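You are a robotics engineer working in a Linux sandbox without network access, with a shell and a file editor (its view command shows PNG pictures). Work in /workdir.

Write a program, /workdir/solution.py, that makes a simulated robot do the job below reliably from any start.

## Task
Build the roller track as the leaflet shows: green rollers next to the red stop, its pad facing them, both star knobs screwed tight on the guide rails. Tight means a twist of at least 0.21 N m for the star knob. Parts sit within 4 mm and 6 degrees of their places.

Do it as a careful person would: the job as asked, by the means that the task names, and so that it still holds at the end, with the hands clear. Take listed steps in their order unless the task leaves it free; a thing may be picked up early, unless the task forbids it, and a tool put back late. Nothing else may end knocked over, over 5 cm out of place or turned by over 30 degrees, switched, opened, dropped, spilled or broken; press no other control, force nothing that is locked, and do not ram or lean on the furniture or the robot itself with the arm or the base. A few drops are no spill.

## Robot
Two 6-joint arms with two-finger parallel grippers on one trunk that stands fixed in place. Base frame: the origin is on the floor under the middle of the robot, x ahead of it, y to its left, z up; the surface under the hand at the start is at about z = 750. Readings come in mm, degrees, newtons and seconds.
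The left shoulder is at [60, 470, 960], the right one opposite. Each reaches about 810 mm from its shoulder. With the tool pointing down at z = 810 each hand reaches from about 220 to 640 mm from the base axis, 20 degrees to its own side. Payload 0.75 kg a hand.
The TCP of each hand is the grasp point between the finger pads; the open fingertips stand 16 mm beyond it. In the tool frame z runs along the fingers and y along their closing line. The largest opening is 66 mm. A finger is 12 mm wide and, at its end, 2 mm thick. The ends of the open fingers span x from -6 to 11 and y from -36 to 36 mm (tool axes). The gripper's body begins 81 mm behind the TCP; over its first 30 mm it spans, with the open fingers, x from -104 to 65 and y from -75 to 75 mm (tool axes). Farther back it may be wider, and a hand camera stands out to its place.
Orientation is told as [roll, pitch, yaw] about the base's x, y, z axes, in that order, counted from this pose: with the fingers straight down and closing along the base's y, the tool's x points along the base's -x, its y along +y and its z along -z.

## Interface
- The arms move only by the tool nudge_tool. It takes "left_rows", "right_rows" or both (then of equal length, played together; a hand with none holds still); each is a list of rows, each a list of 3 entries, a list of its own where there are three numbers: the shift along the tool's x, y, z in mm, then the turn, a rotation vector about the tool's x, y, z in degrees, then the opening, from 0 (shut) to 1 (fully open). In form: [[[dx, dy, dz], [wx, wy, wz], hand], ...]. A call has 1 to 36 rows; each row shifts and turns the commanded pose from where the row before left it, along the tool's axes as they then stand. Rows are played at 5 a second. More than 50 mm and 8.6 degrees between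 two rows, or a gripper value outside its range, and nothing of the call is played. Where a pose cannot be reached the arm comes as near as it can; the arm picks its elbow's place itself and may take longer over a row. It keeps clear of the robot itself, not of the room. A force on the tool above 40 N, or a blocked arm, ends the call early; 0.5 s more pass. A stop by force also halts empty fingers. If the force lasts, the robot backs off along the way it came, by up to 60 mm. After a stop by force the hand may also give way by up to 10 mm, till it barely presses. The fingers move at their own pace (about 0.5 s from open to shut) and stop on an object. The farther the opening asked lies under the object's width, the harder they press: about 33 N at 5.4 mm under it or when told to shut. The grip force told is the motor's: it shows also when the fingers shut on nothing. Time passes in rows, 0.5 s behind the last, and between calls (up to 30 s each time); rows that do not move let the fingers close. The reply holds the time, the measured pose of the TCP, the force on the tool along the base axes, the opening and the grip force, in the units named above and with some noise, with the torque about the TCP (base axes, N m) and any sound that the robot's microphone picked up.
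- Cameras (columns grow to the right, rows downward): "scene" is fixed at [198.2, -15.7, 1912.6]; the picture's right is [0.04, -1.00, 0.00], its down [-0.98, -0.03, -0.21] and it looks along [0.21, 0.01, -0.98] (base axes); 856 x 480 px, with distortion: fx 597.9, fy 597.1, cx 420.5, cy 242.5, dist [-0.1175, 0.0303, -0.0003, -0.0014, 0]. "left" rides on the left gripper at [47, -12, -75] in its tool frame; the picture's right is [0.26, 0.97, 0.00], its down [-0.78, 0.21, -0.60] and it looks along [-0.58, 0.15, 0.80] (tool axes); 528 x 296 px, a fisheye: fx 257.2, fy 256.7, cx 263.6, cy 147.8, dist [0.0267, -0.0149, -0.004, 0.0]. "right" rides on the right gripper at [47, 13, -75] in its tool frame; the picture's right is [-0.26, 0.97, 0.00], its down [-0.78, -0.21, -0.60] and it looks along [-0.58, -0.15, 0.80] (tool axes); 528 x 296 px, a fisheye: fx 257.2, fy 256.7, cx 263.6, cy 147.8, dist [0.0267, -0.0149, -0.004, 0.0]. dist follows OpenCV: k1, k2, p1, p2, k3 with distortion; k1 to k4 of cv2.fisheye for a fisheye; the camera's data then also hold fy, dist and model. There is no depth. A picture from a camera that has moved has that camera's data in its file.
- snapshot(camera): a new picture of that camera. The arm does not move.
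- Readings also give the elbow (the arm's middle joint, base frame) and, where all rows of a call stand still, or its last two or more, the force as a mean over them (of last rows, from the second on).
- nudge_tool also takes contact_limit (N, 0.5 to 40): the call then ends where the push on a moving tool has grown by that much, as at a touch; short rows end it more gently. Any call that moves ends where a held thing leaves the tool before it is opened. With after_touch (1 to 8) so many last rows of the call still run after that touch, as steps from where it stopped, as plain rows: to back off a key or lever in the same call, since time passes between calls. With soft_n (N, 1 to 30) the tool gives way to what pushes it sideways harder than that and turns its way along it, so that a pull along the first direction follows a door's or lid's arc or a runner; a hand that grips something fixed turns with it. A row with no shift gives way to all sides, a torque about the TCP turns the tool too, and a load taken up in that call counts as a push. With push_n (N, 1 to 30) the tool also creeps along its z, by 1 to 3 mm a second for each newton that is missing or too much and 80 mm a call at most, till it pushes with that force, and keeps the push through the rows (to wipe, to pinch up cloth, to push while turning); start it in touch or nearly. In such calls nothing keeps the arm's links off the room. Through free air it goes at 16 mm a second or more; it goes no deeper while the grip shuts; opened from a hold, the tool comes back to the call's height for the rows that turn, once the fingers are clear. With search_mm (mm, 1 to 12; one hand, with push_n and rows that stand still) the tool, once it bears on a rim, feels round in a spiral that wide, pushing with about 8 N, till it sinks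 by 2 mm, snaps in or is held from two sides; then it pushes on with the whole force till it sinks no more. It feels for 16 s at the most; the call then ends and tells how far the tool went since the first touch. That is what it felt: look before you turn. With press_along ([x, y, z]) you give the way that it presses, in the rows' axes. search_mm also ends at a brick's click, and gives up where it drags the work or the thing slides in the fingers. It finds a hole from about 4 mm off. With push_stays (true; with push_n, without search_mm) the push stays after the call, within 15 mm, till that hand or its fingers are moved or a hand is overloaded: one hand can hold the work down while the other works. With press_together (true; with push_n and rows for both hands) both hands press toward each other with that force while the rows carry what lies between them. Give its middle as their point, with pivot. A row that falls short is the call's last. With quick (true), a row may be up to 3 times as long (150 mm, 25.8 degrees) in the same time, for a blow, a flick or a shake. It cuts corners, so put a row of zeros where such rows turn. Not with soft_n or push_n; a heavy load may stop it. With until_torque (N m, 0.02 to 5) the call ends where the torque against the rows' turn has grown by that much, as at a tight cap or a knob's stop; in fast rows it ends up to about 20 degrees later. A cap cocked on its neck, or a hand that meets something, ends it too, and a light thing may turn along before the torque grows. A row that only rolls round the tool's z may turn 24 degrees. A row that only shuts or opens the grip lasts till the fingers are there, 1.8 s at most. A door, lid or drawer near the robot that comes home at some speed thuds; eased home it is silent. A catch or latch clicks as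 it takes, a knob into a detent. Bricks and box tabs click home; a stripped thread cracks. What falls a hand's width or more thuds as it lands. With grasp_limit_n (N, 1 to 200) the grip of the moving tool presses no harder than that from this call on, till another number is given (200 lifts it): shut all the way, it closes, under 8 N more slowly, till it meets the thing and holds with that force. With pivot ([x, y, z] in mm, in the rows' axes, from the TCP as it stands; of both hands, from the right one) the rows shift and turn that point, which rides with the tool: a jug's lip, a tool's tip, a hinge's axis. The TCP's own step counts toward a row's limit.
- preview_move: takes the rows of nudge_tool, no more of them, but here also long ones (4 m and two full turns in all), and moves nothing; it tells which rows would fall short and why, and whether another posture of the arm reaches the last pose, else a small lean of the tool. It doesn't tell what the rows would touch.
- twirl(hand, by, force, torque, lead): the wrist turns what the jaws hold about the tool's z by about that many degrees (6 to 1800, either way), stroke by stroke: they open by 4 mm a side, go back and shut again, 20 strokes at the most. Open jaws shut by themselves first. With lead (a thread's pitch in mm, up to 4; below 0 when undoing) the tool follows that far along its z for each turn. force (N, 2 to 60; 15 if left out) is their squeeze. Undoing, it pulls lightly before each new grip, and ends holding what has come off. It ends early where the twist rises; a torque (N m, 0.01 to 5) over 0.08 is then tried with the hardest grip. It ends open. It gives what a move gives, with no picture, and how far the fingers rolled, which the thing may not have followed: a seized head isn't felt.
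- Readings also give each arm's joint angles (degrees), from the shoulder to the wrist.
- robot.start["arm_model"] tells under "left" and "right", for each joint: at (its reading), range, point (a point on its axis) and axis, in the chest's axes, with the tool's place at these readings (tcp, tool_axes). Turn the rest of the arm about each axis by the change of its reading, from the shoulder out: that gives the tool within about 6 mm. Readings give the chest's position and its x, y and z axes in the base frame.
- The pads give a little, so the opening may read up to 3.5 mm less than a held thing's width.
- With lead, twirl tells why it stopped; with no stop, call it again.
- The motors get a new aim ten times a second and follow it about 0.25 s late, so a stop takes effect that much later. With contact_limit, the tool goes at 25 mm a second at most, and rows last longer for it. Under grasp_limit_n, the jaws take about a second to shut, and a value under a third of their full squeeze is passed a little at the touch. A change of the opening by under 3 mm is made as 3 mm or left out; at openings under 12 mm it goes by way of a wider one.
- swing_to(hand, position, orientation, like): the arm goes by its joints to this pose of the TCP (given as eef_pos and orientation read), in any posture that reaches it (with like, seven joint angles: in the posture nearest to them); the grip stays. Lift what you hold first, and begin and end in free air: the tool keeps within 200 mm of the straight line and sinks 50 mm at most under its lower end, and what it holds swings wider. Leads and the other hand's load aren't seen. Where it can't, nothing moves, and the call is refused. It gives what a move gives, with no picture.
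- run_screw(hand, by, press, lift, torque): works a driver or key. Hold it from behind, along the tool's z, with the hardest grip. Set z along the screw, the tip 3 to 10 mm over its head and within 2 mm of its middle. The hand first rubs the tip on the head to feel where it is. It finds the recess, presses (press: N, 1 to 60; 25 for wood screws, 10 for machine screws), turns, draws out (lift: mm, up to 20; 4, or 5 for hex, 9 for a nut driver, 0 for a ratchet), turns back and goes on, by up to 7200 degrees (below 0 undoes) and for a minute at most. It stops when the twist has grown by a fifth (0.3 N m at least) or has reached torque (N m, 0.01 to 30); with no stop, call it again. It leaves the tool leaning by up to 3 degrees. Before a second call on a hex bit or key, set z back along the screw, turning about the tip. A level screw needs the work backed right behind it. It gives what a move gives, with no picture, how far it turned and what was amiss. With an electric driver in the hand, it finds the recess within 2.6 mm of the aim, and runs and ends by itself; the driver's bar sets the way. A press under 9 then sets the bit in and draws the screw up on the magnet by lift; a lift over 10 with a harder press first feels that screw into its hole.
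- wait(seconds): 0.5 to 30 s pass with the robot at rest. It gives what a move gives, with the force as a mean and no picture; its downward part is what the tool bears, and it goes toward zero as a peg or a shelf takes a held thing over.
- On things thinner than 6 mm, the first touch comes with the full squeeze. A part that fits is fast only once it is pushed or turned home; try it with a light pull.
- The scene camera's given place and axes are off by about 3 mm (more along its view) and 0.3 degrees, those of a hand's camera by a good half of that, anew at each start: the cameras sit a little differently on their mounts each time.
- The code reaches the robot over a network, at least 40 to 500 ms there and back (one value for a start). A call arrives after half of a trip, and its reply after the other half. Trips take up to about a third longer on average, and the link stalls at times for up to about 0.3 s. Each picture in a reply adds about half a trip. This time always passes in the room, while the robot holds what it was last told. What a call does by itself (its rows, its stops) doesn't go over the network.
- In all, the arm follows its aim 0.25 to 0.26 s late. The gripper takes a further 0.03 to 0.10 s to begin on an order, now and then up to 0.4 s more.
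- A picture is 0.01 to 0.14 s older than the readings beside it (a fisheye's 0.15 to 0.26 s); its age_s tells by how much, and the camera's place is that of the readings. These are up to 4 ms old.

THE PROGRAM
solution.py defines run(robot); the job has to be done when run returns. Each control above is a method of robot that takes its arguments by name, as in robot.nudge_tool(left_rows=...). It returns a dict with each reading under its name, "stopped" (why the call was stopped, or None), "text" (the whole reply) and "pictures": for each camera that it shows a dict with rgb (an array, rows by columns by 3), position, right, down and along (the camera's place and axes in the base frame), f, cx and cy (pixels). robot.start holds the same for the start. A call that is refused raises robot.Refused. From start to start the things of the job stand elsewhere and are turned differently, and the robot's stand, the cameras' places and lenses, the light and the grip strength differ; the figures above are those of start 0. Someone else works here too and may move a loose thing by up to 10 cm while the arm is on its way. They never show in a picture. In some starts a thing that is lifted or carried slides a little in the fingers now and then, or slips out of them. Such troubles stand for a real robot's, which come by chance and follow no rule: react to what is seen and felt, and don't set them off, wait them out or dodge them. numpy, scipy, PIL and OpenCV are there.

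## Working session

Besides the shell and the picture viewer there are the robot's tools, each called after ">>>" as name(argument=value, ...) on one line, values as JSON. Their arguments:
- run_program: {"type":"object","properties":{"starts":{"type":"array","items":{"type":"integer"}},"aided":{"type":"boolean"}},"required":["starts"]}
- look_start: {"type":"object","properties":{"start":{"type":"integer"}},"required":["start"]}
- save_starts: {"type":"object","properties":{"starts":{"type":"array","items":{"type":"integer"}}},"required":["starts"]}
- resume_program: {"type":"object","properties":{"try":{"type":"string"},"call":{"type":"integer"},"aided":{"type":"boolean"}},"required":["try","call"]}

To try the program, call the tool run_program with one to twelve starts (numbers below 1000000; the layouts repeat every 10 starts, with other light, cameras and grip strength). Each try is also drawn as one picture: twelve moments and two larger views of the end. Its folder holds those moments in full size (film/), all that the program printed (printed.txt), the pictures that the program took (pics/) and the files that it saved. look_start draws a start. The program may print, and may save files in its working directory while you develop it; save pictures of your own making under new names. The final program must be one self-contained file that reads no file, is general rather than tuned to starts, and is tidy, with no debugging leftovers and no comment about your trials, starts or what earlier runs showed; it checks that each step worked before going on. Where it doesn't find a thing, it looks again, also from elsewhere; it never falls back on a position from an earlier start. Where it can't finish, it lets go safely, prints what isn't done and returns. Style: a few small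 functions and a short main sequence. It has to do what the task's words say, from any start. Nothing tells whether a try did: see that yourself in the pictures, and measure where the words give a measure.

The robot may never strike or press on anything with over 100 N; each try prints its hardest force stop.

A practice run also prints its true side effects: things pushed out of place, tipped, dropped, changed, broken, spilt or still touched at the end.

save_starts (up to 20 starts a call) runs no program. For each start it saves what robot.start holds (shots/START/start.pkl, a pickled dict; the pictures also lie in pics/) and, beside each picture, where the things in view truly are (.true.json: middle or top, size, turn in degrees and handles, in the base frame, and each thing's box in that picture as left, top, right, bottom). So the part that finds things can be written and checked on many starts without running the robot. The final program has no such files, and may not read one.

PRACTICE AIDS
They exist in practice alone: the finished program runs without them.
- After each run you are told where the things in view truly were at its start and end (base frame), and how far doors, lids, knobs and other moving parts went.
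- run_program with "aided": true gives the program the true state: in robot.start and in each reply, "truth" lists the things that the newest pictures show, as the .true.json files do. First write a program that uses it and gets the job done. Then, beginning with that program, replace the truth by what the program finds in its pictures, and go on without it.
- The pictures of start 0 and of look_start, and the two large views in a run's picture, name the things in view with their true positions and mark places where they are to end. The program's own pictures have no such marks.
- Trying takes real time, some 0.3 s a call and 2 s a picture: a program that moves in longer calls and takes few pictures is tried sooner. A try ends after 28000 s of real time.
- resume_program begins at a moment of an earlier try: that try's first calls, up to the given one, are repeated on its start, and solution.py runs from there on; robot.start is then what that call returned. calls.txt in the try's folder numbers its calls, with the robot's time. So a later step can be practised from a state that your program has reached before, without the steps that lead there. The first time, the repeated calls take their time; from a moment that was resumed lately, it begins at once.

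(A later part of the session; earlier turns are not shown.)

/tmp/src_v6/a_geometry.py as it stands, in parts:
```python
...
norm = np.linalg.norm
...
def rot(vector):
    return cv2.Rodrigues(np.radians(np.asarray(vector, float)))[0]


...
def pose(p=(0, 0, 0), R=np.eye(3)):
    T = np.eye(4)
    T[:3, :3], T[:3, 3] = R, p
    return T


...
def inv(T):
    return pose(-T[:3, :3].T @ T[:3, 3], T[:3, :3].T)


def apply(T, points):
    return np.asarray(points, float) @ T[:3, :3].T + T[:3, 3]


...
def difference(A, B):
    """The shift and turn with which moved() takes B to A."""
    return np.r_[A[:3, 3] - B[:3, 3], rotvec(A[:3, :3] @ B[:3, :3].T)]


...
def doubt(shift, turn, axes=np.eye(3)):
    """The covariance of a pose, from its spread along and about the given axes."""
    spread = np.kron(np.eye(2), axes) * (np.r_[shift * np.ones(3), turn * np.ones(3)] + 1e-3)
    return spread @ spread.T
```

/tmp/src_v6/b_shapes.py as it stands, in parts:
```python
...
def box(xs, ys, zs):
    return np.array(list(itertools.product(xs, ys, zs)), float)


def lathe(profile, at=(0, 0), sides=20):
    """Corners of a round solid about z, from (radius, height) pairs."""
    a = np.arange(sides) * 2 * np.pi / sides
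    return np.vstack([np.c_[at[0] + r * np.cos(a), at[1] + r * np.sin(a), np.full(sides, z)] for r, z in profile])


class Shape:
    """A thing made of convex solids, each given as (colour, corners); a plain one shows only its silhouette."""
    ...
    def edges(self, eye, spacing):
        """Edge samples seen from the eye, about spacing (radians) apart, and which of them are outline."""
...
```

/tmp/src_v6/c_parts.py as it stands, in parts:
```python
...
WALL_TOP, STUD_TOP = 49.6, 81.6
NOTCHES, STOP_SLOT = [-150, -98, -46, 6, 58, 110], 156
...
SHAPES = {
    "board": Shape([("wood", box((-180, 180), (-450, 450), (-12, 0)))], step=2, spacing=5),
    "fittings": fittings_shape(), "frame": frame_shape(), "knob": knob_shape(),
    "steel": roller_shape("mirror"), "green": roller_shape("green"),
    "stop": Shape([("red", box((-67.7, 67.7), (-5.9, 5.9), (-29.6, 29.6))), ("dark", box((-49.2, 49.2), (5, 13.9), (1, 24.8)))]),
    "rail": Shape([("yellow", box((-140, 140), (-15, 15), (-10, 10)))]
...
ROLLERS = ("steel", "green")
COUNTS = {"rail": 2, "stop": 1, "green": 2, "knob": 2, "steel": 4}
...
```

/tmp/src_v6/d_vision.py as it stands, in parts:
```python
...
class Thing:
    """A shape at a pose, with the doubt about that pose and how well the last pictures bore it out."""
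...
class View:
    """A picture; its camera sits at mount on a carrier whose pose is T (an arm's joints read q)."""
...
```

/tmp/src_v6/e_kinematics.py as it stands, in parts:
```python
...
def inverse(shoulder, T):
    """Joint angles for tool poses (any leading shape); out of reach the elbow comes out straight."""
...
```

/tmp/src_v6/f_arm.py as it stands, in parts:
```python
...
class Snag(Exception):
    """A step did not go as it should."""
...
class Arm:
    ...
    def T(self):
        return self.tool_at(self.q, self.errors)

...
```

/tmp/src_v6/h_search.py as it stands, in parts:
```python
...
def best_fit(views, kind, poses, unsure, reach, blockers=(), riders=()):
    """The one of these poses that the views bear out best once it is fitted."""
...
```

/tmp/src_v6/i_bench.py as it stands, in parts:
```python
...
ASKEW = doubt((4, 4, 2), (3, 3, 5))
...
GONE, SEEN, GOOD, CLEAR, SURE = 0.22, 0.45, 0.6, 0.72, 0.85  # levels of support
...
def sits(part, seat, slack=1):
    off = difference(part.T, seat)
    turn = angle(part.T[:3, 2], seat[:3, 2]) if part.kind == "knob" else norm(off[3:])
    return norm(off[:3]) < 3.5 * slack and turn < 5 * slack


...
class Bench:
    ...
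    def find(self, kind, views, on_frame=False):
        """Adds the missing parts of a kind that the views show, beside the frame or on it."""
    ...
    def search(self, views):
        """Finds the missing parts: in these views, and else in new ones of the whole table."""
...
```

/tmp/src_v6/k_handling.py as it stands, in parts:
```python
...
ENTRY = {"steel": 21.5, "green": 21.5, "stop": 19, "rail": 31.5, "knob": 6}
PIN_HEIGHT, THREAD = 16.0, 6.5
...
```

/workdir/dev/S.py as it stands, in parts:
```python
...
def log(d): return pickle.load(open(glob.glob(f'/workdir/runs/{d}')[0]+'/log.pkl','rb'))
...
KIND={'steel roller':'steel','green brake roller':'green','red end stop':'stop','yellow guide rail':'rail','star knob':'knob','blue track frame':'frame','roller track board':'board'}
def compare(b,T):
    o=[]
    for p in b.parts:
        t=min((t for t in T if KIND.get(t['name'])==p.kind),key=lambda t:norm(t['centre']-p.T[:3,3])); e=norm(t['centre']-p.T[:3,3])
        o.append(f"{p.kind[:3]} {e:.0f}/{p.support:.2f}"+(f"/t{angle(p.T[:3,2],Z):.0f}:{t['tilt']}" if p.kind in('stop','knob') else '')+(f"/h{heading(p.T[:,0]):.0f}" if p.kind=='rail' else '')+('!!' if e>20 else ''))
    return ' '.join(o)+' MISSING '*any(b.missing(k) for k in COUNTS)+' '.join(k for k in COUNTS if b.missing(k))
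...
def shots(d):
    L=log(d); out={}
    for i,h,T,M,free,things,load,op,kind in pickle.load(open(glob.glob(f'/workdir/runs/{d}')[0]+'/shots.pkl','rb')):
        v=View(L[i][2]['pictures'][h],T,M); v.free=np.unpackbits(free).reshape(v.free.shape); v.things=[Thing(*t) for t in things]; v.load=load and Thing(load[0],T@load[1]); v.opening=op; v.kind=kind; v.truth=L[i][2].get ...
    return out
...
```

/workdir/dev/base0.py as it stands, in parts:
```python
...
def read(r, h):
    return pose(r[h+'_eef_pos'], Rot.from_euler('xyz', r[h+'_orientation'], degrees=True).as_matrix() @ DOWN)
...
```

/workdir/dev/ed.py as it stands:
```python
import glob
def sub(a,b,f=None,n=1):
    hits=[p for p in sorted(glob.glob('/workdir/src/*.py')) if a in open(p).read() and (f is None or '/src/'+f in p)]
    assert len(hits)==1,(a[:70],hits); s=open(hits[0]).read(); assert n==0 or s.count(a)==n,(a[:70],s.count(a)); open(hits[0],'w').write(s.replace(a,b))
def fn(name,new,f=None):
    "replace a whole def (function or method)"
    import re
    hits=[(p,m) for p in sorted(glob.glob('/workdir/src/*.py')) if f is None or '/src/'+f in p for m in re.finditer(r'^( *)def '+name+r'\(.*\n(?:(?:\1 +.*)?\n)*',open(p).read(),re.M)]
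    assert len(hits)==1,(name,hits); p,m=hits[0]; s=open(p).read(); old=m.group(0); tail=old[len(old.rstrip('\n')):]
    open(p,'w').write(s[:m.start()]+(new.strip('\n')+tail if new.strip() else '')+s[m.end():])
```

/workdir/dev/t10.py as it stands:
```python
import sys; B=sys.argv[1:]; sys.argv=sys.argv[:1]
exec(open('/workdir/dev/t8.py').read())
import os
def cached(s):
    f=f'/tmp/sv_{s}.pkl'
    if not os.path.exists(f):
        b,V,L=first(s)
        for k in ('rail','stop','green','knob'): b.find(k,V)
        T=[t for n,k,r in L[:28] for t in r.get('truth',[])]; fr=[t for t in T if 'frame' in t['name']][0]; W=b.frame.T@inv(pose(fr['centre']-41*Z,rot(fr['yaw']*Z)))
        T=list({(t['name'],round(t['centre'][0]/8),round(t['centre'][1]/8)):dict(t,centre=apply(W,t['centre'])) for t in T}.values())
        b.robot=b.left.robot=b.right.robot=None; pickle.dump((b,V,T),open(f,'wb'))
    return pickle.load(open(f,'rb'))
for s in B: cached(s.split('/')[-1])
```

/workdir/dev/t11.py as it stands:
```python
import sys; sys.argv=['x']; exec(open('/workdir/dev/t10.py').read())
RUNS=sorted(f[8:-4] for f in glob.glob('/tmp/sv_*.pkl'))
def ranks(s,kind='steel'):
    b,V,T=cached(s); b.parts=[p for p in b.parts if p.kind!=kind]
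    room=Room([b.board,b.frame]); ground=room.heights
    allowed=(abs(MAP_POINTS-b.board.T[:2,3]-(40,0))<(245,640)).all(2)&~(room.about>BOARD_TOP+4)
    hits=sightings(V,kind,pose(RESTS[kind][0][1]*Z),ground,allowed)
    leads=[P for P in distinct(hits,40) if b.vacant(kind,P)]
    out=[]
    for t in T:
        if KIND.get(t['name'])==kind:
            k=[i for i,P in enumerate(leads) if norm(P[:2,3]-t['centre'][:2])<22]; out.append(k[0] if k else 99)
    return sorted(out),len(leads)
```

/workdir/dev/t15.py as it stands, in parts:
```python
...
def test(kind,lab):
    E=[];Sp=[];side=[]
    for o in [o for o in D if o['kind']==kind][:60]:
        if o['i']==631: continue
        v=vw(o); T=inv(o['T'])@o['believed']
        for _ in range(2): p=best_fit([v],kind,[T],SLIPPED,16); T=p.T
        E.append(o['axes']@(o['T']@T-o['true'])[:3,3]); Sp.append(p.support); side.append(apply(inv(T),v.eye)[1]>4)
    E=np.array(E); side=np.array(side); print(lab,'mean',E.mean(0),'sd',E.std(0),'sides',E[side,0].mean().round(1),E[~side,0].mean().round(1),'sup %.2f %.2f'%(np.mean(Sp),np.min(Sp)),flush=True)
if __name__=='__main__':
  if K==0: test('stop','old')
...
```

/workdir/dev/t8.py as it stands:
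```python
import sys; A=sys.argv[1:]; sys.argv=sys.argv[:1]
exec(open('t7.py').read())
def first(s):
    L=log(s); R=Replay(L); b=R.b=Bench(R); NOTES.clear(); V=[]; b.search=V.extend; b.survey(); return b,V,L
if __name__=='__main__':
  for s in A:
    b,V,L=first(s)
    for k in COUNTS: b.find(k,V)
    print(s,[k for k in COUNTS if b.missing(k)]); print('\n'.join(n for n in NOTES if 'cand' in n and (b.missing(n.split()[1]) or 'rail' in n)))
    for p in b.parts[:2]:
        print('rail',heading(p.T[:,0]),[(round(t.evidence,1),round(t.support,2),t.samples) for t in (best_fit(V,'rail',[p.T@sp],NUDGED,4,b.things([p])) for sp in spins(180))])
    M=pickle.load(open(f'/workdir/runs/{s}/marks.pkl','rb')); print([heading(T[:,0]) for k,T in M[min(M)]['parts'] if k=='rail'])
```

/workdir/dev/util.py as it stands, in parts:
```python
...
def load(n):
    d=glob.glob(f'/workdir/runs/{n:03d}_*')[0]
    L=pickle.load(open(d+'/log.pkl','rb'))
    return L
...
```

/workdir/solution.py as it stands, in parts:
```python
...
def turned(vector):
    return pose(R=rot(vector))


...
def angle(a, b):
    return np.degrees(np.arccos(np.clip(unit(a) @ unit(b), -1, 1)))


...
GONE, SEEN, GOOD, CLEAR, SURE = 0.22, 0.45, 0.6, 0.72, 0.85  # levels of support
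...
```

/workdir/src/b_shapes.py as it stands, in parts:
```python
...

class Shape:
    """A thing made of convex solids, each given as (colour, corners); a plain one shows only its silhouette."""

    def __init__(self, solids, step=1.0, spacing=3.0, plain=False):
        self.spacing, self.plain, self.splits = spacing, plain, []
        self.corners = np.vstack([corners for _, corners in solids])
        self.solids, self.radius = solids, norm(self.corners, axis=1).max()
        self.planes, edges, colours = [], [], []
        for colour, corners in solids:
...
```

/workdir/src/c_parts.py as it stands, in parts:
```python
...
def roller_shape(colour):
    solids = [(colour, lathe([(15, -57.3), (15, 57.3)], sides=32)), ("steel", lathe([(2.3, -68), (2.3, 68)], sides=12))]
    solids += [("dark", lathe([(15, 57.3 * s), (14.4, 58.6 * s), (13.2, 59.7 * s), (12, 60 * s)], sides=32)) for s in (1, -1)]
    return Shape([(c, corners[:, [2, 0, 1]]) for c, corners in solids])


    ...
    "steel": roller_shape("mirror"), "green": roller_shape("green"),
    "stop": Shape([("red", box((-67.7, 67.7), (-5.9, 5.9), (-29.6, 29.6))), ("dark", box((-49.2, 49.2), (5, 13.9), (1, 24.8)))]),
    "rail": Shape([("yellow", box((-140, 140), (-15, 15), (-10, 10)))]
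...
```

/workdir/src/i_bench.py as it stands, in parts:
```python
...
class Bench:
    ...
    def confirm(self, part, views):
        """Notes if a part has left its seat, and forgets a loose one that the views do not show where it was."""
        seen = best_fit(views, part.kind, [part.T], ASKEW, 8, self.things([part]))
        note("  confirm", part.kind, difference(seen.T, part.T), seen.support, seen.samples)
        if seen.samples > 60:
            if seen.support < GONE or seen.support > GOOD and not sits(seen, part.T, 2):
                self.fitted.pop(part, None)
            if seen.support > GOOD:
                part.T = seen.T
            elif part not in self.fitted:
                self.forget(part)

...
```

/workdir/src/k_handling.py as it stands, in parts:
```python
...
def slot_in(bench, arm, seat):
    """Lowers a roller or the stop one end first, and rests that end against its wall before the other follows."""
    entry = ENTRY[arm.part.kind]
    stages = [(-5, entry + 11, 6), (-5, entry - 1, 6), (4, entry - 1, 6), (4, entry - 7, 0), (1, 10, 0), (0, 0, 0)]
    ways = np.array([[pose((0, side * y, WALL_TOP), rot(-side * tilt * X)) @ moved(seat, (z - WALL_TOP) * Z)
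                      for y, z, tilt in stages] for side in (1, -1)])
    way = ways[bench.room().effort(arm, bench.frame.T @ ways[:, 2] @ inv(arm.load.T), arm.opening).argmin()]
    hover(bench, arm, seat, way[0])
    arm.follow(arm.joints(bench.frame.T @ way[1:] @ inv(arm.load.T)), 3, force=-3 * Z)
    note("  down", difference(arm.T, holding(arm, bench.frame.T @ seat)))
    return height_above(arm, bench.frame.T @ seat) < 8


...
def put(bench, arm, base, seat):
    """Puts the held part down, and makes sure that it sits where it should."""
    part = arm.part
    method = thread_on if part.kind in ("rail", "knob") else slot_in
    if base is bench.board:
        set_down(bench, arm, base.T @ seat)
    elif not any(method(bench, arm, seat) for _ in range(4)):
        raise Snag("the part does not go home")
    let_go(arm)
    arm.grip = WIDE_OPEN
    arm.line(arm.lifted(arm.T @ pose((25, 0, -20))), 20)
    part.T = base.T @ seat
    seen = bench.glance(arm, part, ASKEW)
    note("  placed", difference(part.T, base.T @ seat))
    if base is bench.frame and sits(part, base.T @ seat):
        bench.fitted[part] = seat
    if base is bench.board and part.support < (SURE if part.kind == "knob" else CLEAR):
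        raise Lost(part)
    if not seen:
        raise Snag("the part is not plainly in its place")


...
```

```bash
cd /workdir/dev; cat > t17.py <<'E'
from S import *
import os
K=int(os.environ["K"]); out=[]
for f in sorted(glob.glob('/workdir/runs/01[89]_*')+glob.glob('/workdir/runs/020_*'))[K::2]:
    d=f.split('/')[-1]
    if not os.path.exists(f+'/log.pkl'): continue
    N=open(f+'/notes.txt').read().split('\n'); placed={int(l.split()[0]) for l in N if ' placed ' in l}
    for i,v in shots(d).items():
        if v.kind in COUNTS and v.truth and (i in placed or v.kind=='stop'):
            c=[t for t in v.things if t.kind==v.kind]
            if not c: continue
            p=min(c,key=lambda t:norm(t.T[:3,3]-apply(v.T,(-25,0,70)))); F=next(t for t in v.things if t.kind=='frame')
            tf=[t for t in v.truth if KIND.get(t['name'])=='frame']; tp=[t for t in v.truth if KIND.get(t['name'])==v.kind]
            if not tp: continue
            tp=min(tp,key=lambda t:norm(t['centre']-p.T[:3,3]))
            out.append(dict(d=d,i=i,kind=v.kind,lens=v.lens,T=v.T,mount=v.mount,free=v.free,P=p.T,F=F.T,others=[(t.kind,t.T) for t in v.things if t is not p],tp=tp,tf=tf and tf[0],placed=i in placed))
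pickle.dump(out,open(f'/tmp/pl{K}.pkl','wb')); print(len(out))
E
./two t17.py
cat > t18.py <<'E'
from S import *
import os
K=int(os.environ["K"]); D=pickle.load(open(f'/tmp/pl{K}.pkl','rb'))
def vw(o):
    v=View(o['lens'],o['T'],o['mount'],doubt(.3,.1)); v.free=o['free']; return v
def oth(o): return [Thing(*t) for t in o['others']]
def rounded(xs, ys, zs, r):
    ball = lathe([r * rot(a * Z)[:2, 0] for a in range(-90, 91, 30)], sides=12)
    return np.vstack(box(*((a + r, b - r) for a, b in (xs, ys, zs)))[:, None] + ball)
def rs(colour,e=57.3,R=15.1,c=59.8):
    solids = [(colour, lathe([(15, -e), (15, e)], sides=32)), ("steel", lathe([(2.3, -68), (2.3, 68)], sides=12))]
    solids += [("dark", lathe([(R, e * s), (R, c * s)], sides=32)) for s in (1, -1)]
    return Shape([(c, corners[:, [2, 0, 1]]) for c, corners in solids])
if __name__=='__main__':
  NEW=dict(stop=Shape([('red',rounded((-68,68),(-6,6),(-30,30),1.3)),('dark',rounded((-50,50),(3,14),(1,25),1.7))]),green=rs('green'),steel=rs('mirror')); OLD=dict(SHAPES)
  for kind in NEW:
    for lab,M in(('old',OLD),('new',NEW)):
        SHAPES.update(M); E=[];Sp=[];t0=time.time()
        for o in D:
            if o['kind']==kind:
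                p=best_fit([vw(o)],kind,[o['P']],ASKEW,10,oth(o)); Sp.append(p.support)
                if o['tf']: E.append(apply(p.T,4*Y*(kind=='stop'))-o['F'][:3,3]-41*Z-np.subtract(o['tp']['centre'],o['tf']['centre']))
        E=np.array(E); print(K,kind,lab,len(Sp),'sup',np.percentile(Sp,[0,5,25,50,75]),'err',np.percentile(norm(E,axis=1),[50,90]),'z %.1f'%np.median(E[:,2]),'t %.2f'%((time.time()-t0)/len(Sp)),flush=True)
E
./two t18.py | sort -k2,2 -s
```

```text
277
271
0 green old 38 sup [0.66 0.73 0.75 0.77 0.78] err [1.6  2.11] z -0.7 t 0.03
1 green old 35 sup [0.33 0.72 0.74 0.76 0.77] err [1.52 2.2 ] z -1.3 t 0.03
0 green new 38 sup [0.68 0.75 0.79 0.83 0.85] err [1.3  1.95] z -0.9 t 0.03
1 green new 35 sup [0.26 0.74 0.77 0.79 0.82] err [1.59 2.09] z -1.4 t 0.04
0 steel old 68 sup [0.44 0.45 0.51 0.56 0.61] err [2.15 3.69] z 1.5 t 0.03
1 steel old 76 sup [0.42 0.48 0.51 0.55 0.63] err [2.16 4.15] z 1.8 t 0.03
0 steel new 68 sup [0.41 0.48 0.54 0.6  0.65] err [1.16 2.15] z -0.2 t 0.03
1 steel new 76 sup [0.39 0.48 0.55 0.6  0.66] err [1.12 2.71] z -0.2 t 0.03
0 stop old 90 sup [0.   0.63 0.89 0.96 0.99] err [2.21 3.73] z 0.6 t 0.03
1 stop old 81 sup [0.54 0.68 0.84 0.89 0.93] err [1.81 3.66] z -0.0 t 0.05
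0 stop new 90 sup [0.   0.64 0.96 0.99 0.99] err [1.77 3.3 ] z -0.0 t 0.03
1 stop new 81 sup [0.44 0.77 0.91 0.97 0.99] err [1.5  3.32] z -0.3 t 0.03
```

```bash
cd /workdir/dev; python3 - <<'E'
from ed import *
sub('''class Shape:''','''def rounded(xs, ys, zs, r):
    """Corners of a box with rounded edges."""
    ball = lathe([r * rot(a * Z)[:2, 0] for a in range(-90, 91, 30)], sides=12)
    return np.vstack(box(*((a + r, b - r) for a, b in (xs, ys, zs)))[:, None] + ball)


class Shape:''')
sub('''lathe([(15, 57.3 * s), (14.4, 58.6 * s), (13.2, 59.7 * s), (12, 60 * s)], sides=32)''','''lathe([(15.1, 57.3 * s), (15.1, 59.8 * s)], sides=32)''')
sub('''Shape([("red", box((-67.7, 67.7), (-5.9, 5.9), (-29.6, 29.6))), ("dark", box((-49.2, 49.2), (5, 13.9), (1, 24.8)))]),''','''Shape([("red", rounded((-68, 68), (-6, 6), (-30, 30), 1.3)), ("dark", rounded((-50, 50), (3, 14), (1, 25), 1.7))]),''')
E
cat > t19.py <<'E'
from t18 import *
SEAT={'stop':[pose((STOP_SLOT,0,61),rot(90*Z))],'rail':[pose((0,y,WALL_TOP+10)) for y in(80,-80)],'knob':[pose((-30,y,WALL_TOP+33+THREAD)) for y in(80,-80)]}
SEAT['green']=SEAT['steel']=[pose((x,0,42.5),rot(90*Z)) for x in NOTCHES]
def cases(kind):
  for o in D:
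    if o['placed'] and o['kind']==kind:
        S_=min((o['F']@s for s in SEAT[kind]),key=lambda s:norm((s-o['P'])[:3,3]))
        if norm((S_-o['P'])[:3,3])<20: yield o,S_
if __name__=='__main__':
 for kind in COUNTS:
  good=[]
  for o,S_ in cases(kind):
        rel=rot(-o['tf']['yaw']*Z)@np.subtract(o['tp']['centre'],o['tf']['centre'])+41*Z-apply(inv(o['F'])@S_,4*Y*(kind=='stop')) if o['tf'] else np.zeros(3)
        p=best_fit([vw(o)],kind,[S_],ASKEW,10,oth(o))
        bad=norm(rel)>4 or kind in('stop','rail') and o['tp'].get('tilt',0)>2
        if bad: print(kind,o['d'],o['i'],rel.round(),o['tp'].get('tilt'),'sup %.2f'%p.support,difference(p.T,S_).round(1))
        else: good.append(p.support)
  print(kind,'good',np.sort(good)[:8],np.median(good))
E
./two t19.py | sort -s -k1,1
```

```text
green good [0.69 0.73 0.73 0.74 0.74 0.78 0.79 0.79] 0.8100060928276973
green good [0.57 0.75 0.75 0.75 0.76 0.76 0.76 0.77] 0.7865097287951102
knob good [0.73 0.81 0.82 0.83 0.83 0.84 0.85 0.85] 0.8962057149522253
knob good [0.71 0.72 0.79 0.84 0.85 0.87 0.88 0.89] 0.9518960547838917
rail good [0.82 0.87 0.87 0.87 0.87 0.88 0.89 0.9 ] 0.9170966874695345
rail good [0.81 0.83 0.84 0.85 0.86 0.86 0.86 0.87] 0.9044043056686691
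steel good [0.47 0.48 0.48 0.49 0.49 0.5  0.5  0.51] 0.6058178450057018
steel good [0.48 0.49 0.49 0.49 0.51 0.51 0.51 0.52] 0.5914551781289252
stop 018_start64 639 [ 0.  1. -1.] 180 sup 0.58 [ 1.7  0.2 -0.4  0.2 -0.5 -0.1]
stop good [0.74 0.86 0.87 0.87 0.91 0.92 0.92 0.93] 0.926311874562937
stop 018_start63 314 [-1. -6. -2.] 20 sup 0.35 [ 1.6 -0.4 -0.5 -1.5 -7.7 -1.4]
stop 018_start63 344 [ -3. -10.  -2.] 21 sup 0.25 [ 2.7 -3.2  0.4 -0.6 -2.9 -0.5]
stop 019_start71 375 [-1. -6. -2.] 20 sup 0.33 [ 0.5 -1.  -1.  -0.9 -3.4 -1. ]
stop 020_start97 215 [-1.  5. -2.] 20 sup 0.85 [  2.5  -0.   -0.1  -2.2 -13.1  -0.1]
stop good [0.77 0.85 0.9  0.91 0.91 0.92 0.93 0.93] 0.9313457823650484
```

```bash
cd /workdir/dev; grep -h "confirm" ../runs/01[89]_*/notes.txt ../runs/020_*/notes.txt | awk '{k=$3; s=$(NF-1); n=$NF; if (n>60) a[k]=a[k]" "s} END{for(k in a) print k, a[k]}' | while read k r; do echo $k $(echo $r | tr ' ' '\n' | sort -n | tr '\n' ' '); done; ./nt 018_start63 314 327; cat e6.py; cat mk
```

```text
rail 0.80 0.86 0.88 0.90 0.91 0.92 0.93 0.93 0.93 0.93 0.94 0.95
steel 0.43 0.51 0.54 0.54 0.58 0.60 0.60 0.61 0.61 0.61 0.61 0.62 0.62 0.62 0.62 0.63 0.63 0.63 0.63 0.64 0.64 0.65 0.65 0.66 0.66 0.66 0.67 0.67 0.67 0.67 0.68 0.68 0.68 0.68 0.68 0.69 0.69 0.69 0.69 0.69 0.69 0.69 0.69 0.70 0.70 0.70 0.70 0.70 0.71 0.71 0.71 0.72 0.72 0.73 0.73 0.73 0.73 0.74 0.74 0.74 0.74 0.75 0.75 0.75 0.75 0.79 0.80 0.80 0.86
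knob 0.61 0.67 0.82 0.88 0.97 0.97 0.97 0.97 0.98 0.98 0.99 0.99 0.99 0.99 0.99 0.99 1.00 1.00
stop 0.83 0.83 0.84
green 0.71 0.74 0.80 0.83 0.83 0.84 0.84 0.84 0.84 0.85 0.85 0.85 0.86 0.86 0.86 0.86 0.87 0.87 0.87 0.87 0.87 0.87 0.88 0.88 0.89 0.89 0.89 0.89 0.89 0.89 0.90 0.90 0.91 0.91 0.94
314 look stop [ 3.2 -0.8 -3 -1 -7.2 -1.2] 0.36 271 arm [-0.1 0 -0.1]
314 placed [0 0 0 0 0 0.]
314 SNAG the part is not plainly in its place
324 again board [-0.1 1.5 0 0 0 -0.1] 0.96
324 again frame [ 0.3 -0.7 0 0 0 -0.1] 0.75
324 confirm steel [ 2 1.1 0.7 -0.1 -0.5 1.4] 0.64 80
324 confirm green [ 1.4 -0.5 0.8 -0.2 -0.3 0 ] 0.87 336
324 confirm green [ 1.6 0.2 0.6 -0.2 -0.2 0.1] 0.85 363
324 confirm stop [ 4.7 -1.3 -1.5 -3.4 -18.1 -0.2] 0.83 521
324 MARK 6
324 choose stop 6.43 1
324 leg left stop 20 [594 194 822.] [590 195 823.]
326 look stop [ 0.8 0.2 -1.2 0 -1.1 -0.1] 0.85 251 arm [0 0 -0.3]


def run(robot):
    b=restore(robot,*FROM) if FROM else Bench(robot)
    if not FROM: surveyed(b); NOTES[:]=[n for n in NOTES if 'survey' in n]; note([k for k in COUNTS if b.missing(k)])
    work_off(b,lambda b:undone(b)[:max(0,len(undone(b))-(11-UPTO))],advance)
    note('UNDONE',[k for k,_ in undone(b)])
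    if UPTO>=11: work_off(b,untidy,tidy_up)
    for arm in b.arms: b.park(arm)
    note('END',[r for n,k,r in LOG if 'clock' in r][-1]['clock']); mark(b)
#!/bin/bash
cd /workdir/dev; cat ../src/[a-y]_*.py "$@" rec.py > ../solution.py
```

```bash
cd /workdir/dev; python3 - <<'E'
from ed import *
sub('''    entry = ENTRY[arm.part.kind]
    stages = [(-5, entry + 11, 6), (-5, entry - 1, 6), (4, entry - 1, 6), (4, entry - 7, 0), (1, 10, 0), (0, 0, 0)]''','''    entry, short = ENTRY[arm.part.kind], 5 if arm.part.kind in ROLLERS else 1.3
    stages = [(-short, entry + 11, 6), (-short, entry - 1, 6), (2.5, entry - 1, 6), (2.5, entry - 7, 0), (0, 10, 0), (0, 0, 0)]''')
sub('''    if not seen:
        raise Snag("the part is not plainly''','''    if not seen or part.kind != "steel" and part.support < GOOD:
        raise Snag("the part is not plainly''')
sub('''            if seen.support < GONE or seen.support > GOOD and not sits(seen, part.T, 2):
''','''            gone = seen.support < (GONE if part.kind == "steel" else SEEN)
            if gone or seen.support > GOOD and not sits(seen, part.T, 2):
''')
E
./py <<'E'
L=log('020_start81')
for h,s in(('left',1),('right',-1)):
    A=np.array([inverse(np.array([60,470*s,960.]),rd(r,h)) for n,k,r in L if 'left_eef_pos' in r]); B=np.array([np.delete(r[h+'_joint angles'],2) for n,k,r in L if 'left_eef_pos' in r])
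    print(h,[(np.polyfit(A[:,j],B[:,j],1).round(1).tolist(),abs(np.polyval(np.polyfit(A[:,j],B[:,j],1),A[:,j])-B[:,j]).max().round(1)) for j in range(6)])
E
cat > t20.py <<'E'
exec(open('/workdir/dev/t11.py').read())
K=int(os.environ["K"])
for s in RUNS[K::2]:
    b,V,T=cached(s); b.parts=[]; b.leads=[]; b.sweep=lambda arm:[]
    for t in (b.board,b.frame): t.shape=SHAPES[t.kind]
    b.search(V); c=compare(b,T); print(s[-7:],' '.join(f'{p.kind[:3]} {p.support:.2f}' for p in b.parts if p.kind in('stop','steel')),[w for w in c.split() if '/t' in w][:1],'!!' in c,c[c.find('MISSING'):] if 'MISSING' in c else '',flush=True)
E
./two t20.py
```

```text
left [([-1.0, -0.0], np.float64(0.2)), ([1.0, 0.1], np.float64(0.1)), ([1.0, -0.2], np.float64(0.2)), ([-1.0, -0.0], np.float64(0.2)), ([1.0, -0.0], np.float64(0.2)), ([-1.0, -0.1], np.float64(0.3))]
right [([1.0, 0.0], np.float64(0.2)), ([1.0, 0.1], np.float64(0.1)), ([1.0, -0.2], np.float64(0.2)), ([1.0, 0.0], np.float64(0.2)), ([1.0, -0.0], np.float64(0.2)), ([1.0, -0.0], np.float64(0.2))]
start21  [] False MISSING rail stop green knob steel
start23  [] False MISSING rail stop green knob steel
start20  [] False MISSING rail stop green knob steel
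start25  [] False MISSING rail stop green knob steel
start22  [] False MISSING rail stop green knob steel
start27  [] False MISSING rail stop green knob steel
start24  [] False MISSING rail stop green knob steel
start29  [] False MISSING rail stop green knob steel
start26  [] False MISSING rail stop green knob steel
start31  [] False MISSING rail stop green knob steel
start28  [] False MISSING rail stop green knob steel
start33  [] False MISSING rail stop green knob steel
start30  [] False MISSING rail stop green knob steel
start36  [] False MISSING rail stop green knob steel
start32  [] False MISSING rail stop green knob steel
start38  [] False MISSING rail stop green knob steel
start34  [] False MISSING rail stop green knob steel
start55  [] False MISSING rail stop green knob steel
start37  [] False MISSING rail stop green knob steel
start61  [] False MISSING rail stop green knob steel
start39  [] False MISSING rail stop green knob steel
start63  [] False MISSING rail stop green knob steel
start60  [] False MISSING rail stop green knob steel
start65  [] False MISSING rail stop green knob steel
start62  [] False MISSING rail stop green knob steel
start67  [] False MISSING rail stop green knob steel
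start64  [] False MISSING rail stop green knob steel
start69  [] False MISSING rail stop green knob steel
start66  [] False MISSING rail stop green knob steel
start68  [] False MISSING rail stop green knob steel
start74  [] False MISSING rail stop green knob steel
```

```bash
cd /workdir/dev; grep -n "search" t8.py | cut -c1-160; sed -i '1a exec(open("/workdir/src/i_bench.py").read())' t20.py; ./two t20.py | sed 's/ste //g'
```

```text
4:    L=log(s); R=Replay(L); b=R.b=Bench(R); NOTES.clear(); V=[]; b.search=V.extend; b.survey(); return b,V,L
start21  [] False MISSING rail stop green knob steel
start20  [] False MISSING rail stop green knob steel
start23  [] False MISSING rail stop green knob steel
start25  [] False MISSING rail stop green knob steel
start22  [] False MISSING rail stop green knob steel
start27  [] False MISSING rail stop green knob steel
start24  [] False MISSING rail stop green knob steel
start29  [] False MISSING rail stop green knob steel
start26  [] False MISSING rail stop green knob steel
start28  [] False MISSING rail stop green knob steel
start31  [] False MISSING rail stop green knob steel
start30  [] False MISSING rail stop green knob steel
start33  [] False MISSING rail stop green knob steel
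start32  [] False MISSING rail stop green knob steel
start36  [] False MISSING rail stop green knob steel
start34  [] False MISSING rail stop green knob steel
start38  [] False MISSING rail stop green knob steel
start55  [] False MISSING rail stop green knob steel
start37  [] False MISSING rail stop green knob steel
start61  [] False MISSING rail stop green knob steel
start39  [] False MISSING rail stop green knob steel
start63  [] False MISSING rail stop green knob steel
start60  [] False MISSING rail stop green knob steel
start65  [] False MISSING rail stop green knob steel
start62  [] False MISSING rail stop green knob steel
start67  [] False MISSING rail stop green knob steel
start64  [] False MISSING rail stop green knob steel
start69  [] False MISSING rail stop green knob steel
start66  [] False MISSING rail stop green knob steel
start68  [] False MISSING rail stop green knob steel
start74  [] False MISSING rail stop green knob steel
```

```bash
cd /workdir/dev; sed -i 's/b.search(V);/Bench.search(b,V);/' t20.py; ./two t20.py | sed "s/ste //g; s/start//; s/False//; s/stop //" | paste - - 
```

```text
20 sto 0.90 0.86 0.85 0.83 0.77 ['4/0.90/t0:0']  	21 sto 0.94 0.83 0.82 0.79 0.74 ['5/0.94/t0:0']  
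22 sto 0.92 0.86 0.82 0.80 0.80 ['4/0.92/t94:94']  	23 sto 0.92 0.90 0.84 0.82 0.83 ['4/0.92/t1:0']  
24 sto 0.98 0.86 0.85 0.76 0.66 ['5/0.98/t92:90']  	25 sto 0.86 0.86 0.85 0.84 0.82 ['4/0.86/t0:0']  
27 sto 0.75 0.84 0.82 0.82 0.80 ['4/0.75/t1:0']  	26 sto 1.00 0.82 0.79 0.76 0.72 ['4/1.00/t0:0']  
29 sto 0.90 0.82 0.81 0.79 0.73 ['4/0.90/t0:0']  	28 sto 0.83 0.82 0.81 0.81 0.68 ['6/0.83/t1:0']  
30 sto 0.90 0.86 0.86 0.83 0.81 ['5/0.90/t1:0']  	31 sto 0.88 0.82 0.79 0.75 0.65 ['5/0.88/t1:0']  
32 sto 0.95 0.84 0.80 0.78 0.78 ['5/0.95/t94:94']  	33 sto 0.87 0.86 0.82 0.79 0.78 ['5/0.87/t1:0']  
34 sto 0.93 0.87 0.82 0.79 0.66 ['6/0.93/t92:90']  	36 sto 0.98 0.83 0.82 0.81 0.79 ['4/0.98/t1:0']  
38 sto 0.87 0.88 0.86 0.78 0.76 ['5/0.87/t2:0']  	37 sto 0.81 0.87 0.83 0.79 0.79 ['4/0.81/t0:0']  
55 sto 0.93 0.84 0.84 0.83 0.82 ['4/0.93/t0:0']  	39 sto 0.89 0.85 0.80 0.78 0.78 ['4/0.89/t0:0']  
60 sto 0.89 0.85 0.81 0.81 0.81 ['5/0.89/t0:0']  	61 sto 0.88 0.83 0.82 0.80 0.75 ['5/0.88/t1:0']  
62 sto 0.95 0.86 0.84 0.84 0.83 ['5/0.95/t92:94']  	63 sto 0.93 0.87 0.85 0.83 0.79 ['5/0.93/t1:0']  
65 sto 0.93 0.84 0.84 0.84 0.75 ['4/0.93/t0:0']  	64 sto 0.94 0.86 0.79 0.77 0.71 ['6/0.94/t90:90']  
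67 sto 0.83 0.88 0.84 0.83 0.75 ['4/0.83/t1:0']  	66 sto 1.01 0.87 0.87 0.86 0.84 ['4/1.01/t0:0']  
69 sto 0.86 0.86 0.82 0.77 0.72 ['4/0.86/t0:0']  	68 sto 0.87 0.85 0.84 0.72 0.68 ['4/0.87/t2:0']  
74 sto 0.91 0.80 0.78 0.64 0.75 ['6/0.91/t91:90']  	
```

```bash
cd /workdir/dev; cat > t21.py <<'E'
from t18 import *
m=[]
for o in D:
    if o['kind']=='stop':
        kept,other=(best_fit([vw(o)],'stop',[T],ASKEW,14,oth(o)).support for T in(o['P'],o['P']@turned(180*Y)))
        if other>kept-0.03: print(o['d'][:3],o['d'][9:],o['i'],o['tp'].get('tilt'),round(angle(o['P'][:3,2],Z)),'%.2f %.2f'%(kept,other),'FLIP'*int(other>max(kept+.12,CLEAR)),end='; ')
E
./two t21.py; ./go 11; python3 -c "import ast;ast.parse(open('/workdir/solution.py').read())"
```

```text
019 71 375 20 4 0.46 0.59 ; 018 64 317 90 90 0.99 0.99 ; 018 64 319 90 90 0.00 0.00 ; 018 64 332 90 90 0.99 0.99 ; 018 64 334 90 90 0.99 0.99 ; 018 64 378 90 90 0.99 0.99 ; 018 64 381 90 90 0.98 0.98 ; 018 64 383 90 90 0.98 0.99 ; 018 64 424 90 90 0.98 0.98 ; 018 64 426 90 90 0.99 0.99 ; 018 64 428 90 90 0.99 0.99 ; 018 64 468 90 90 0.99 0.99 ; 018 64 470 90 90 0.99 0.99 ; 018 64 472 90 90 0.99 0.99 ; 018 64 510 90 90 0.99 0.99 ; 018 64 512 90 90 0.99 0.99 ; 018 64 514 90 90 0.99 0.99 ; 018 64 555 90 90 0.99 0.99 ; 018 64 557 90 90 0.99 0.99 ; 018 64 559 90 91 0.99 0.99 ; 018 64 601 90 90 0.99 0.99 ; 018 64 603 90 89 1.00 1.00 ; 018 64 605 90 90 0.99 0.99 ; 018 64 639 180 1 0.58 0.97 FLIP; 018 68 183 0 1 0.61 0.58 ; 019 84 303 90 89 0.99 0.99 ; 019 84 305 90 90 0.99 0.99 ; 019 84 336 90 91 0.99 0.99 ; 019 84 339 90 90 1.00 1.00 ; 019 84 341 90 91 0.10 0.09 ; 019 84 356 90 89 0.99 0.99 ; 019 84 358 90 90 0.99 0.99 ; 020 104 224 90 90 0.99 0.99 ; 020 104 239 90 90 0.99 0.99 ; 020 104 241 90 91 0.99 0.99 ; 020 104 272 90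 90 0.98 0.98 ; 020 104 275 90 90 0.99 0.99 ; 020 104 277 90 90 0.99 0.99 ; 020 94 234 90 90 1.00 0.98 ; 020 94 236 90 90 0.99 0.99 ; 
```

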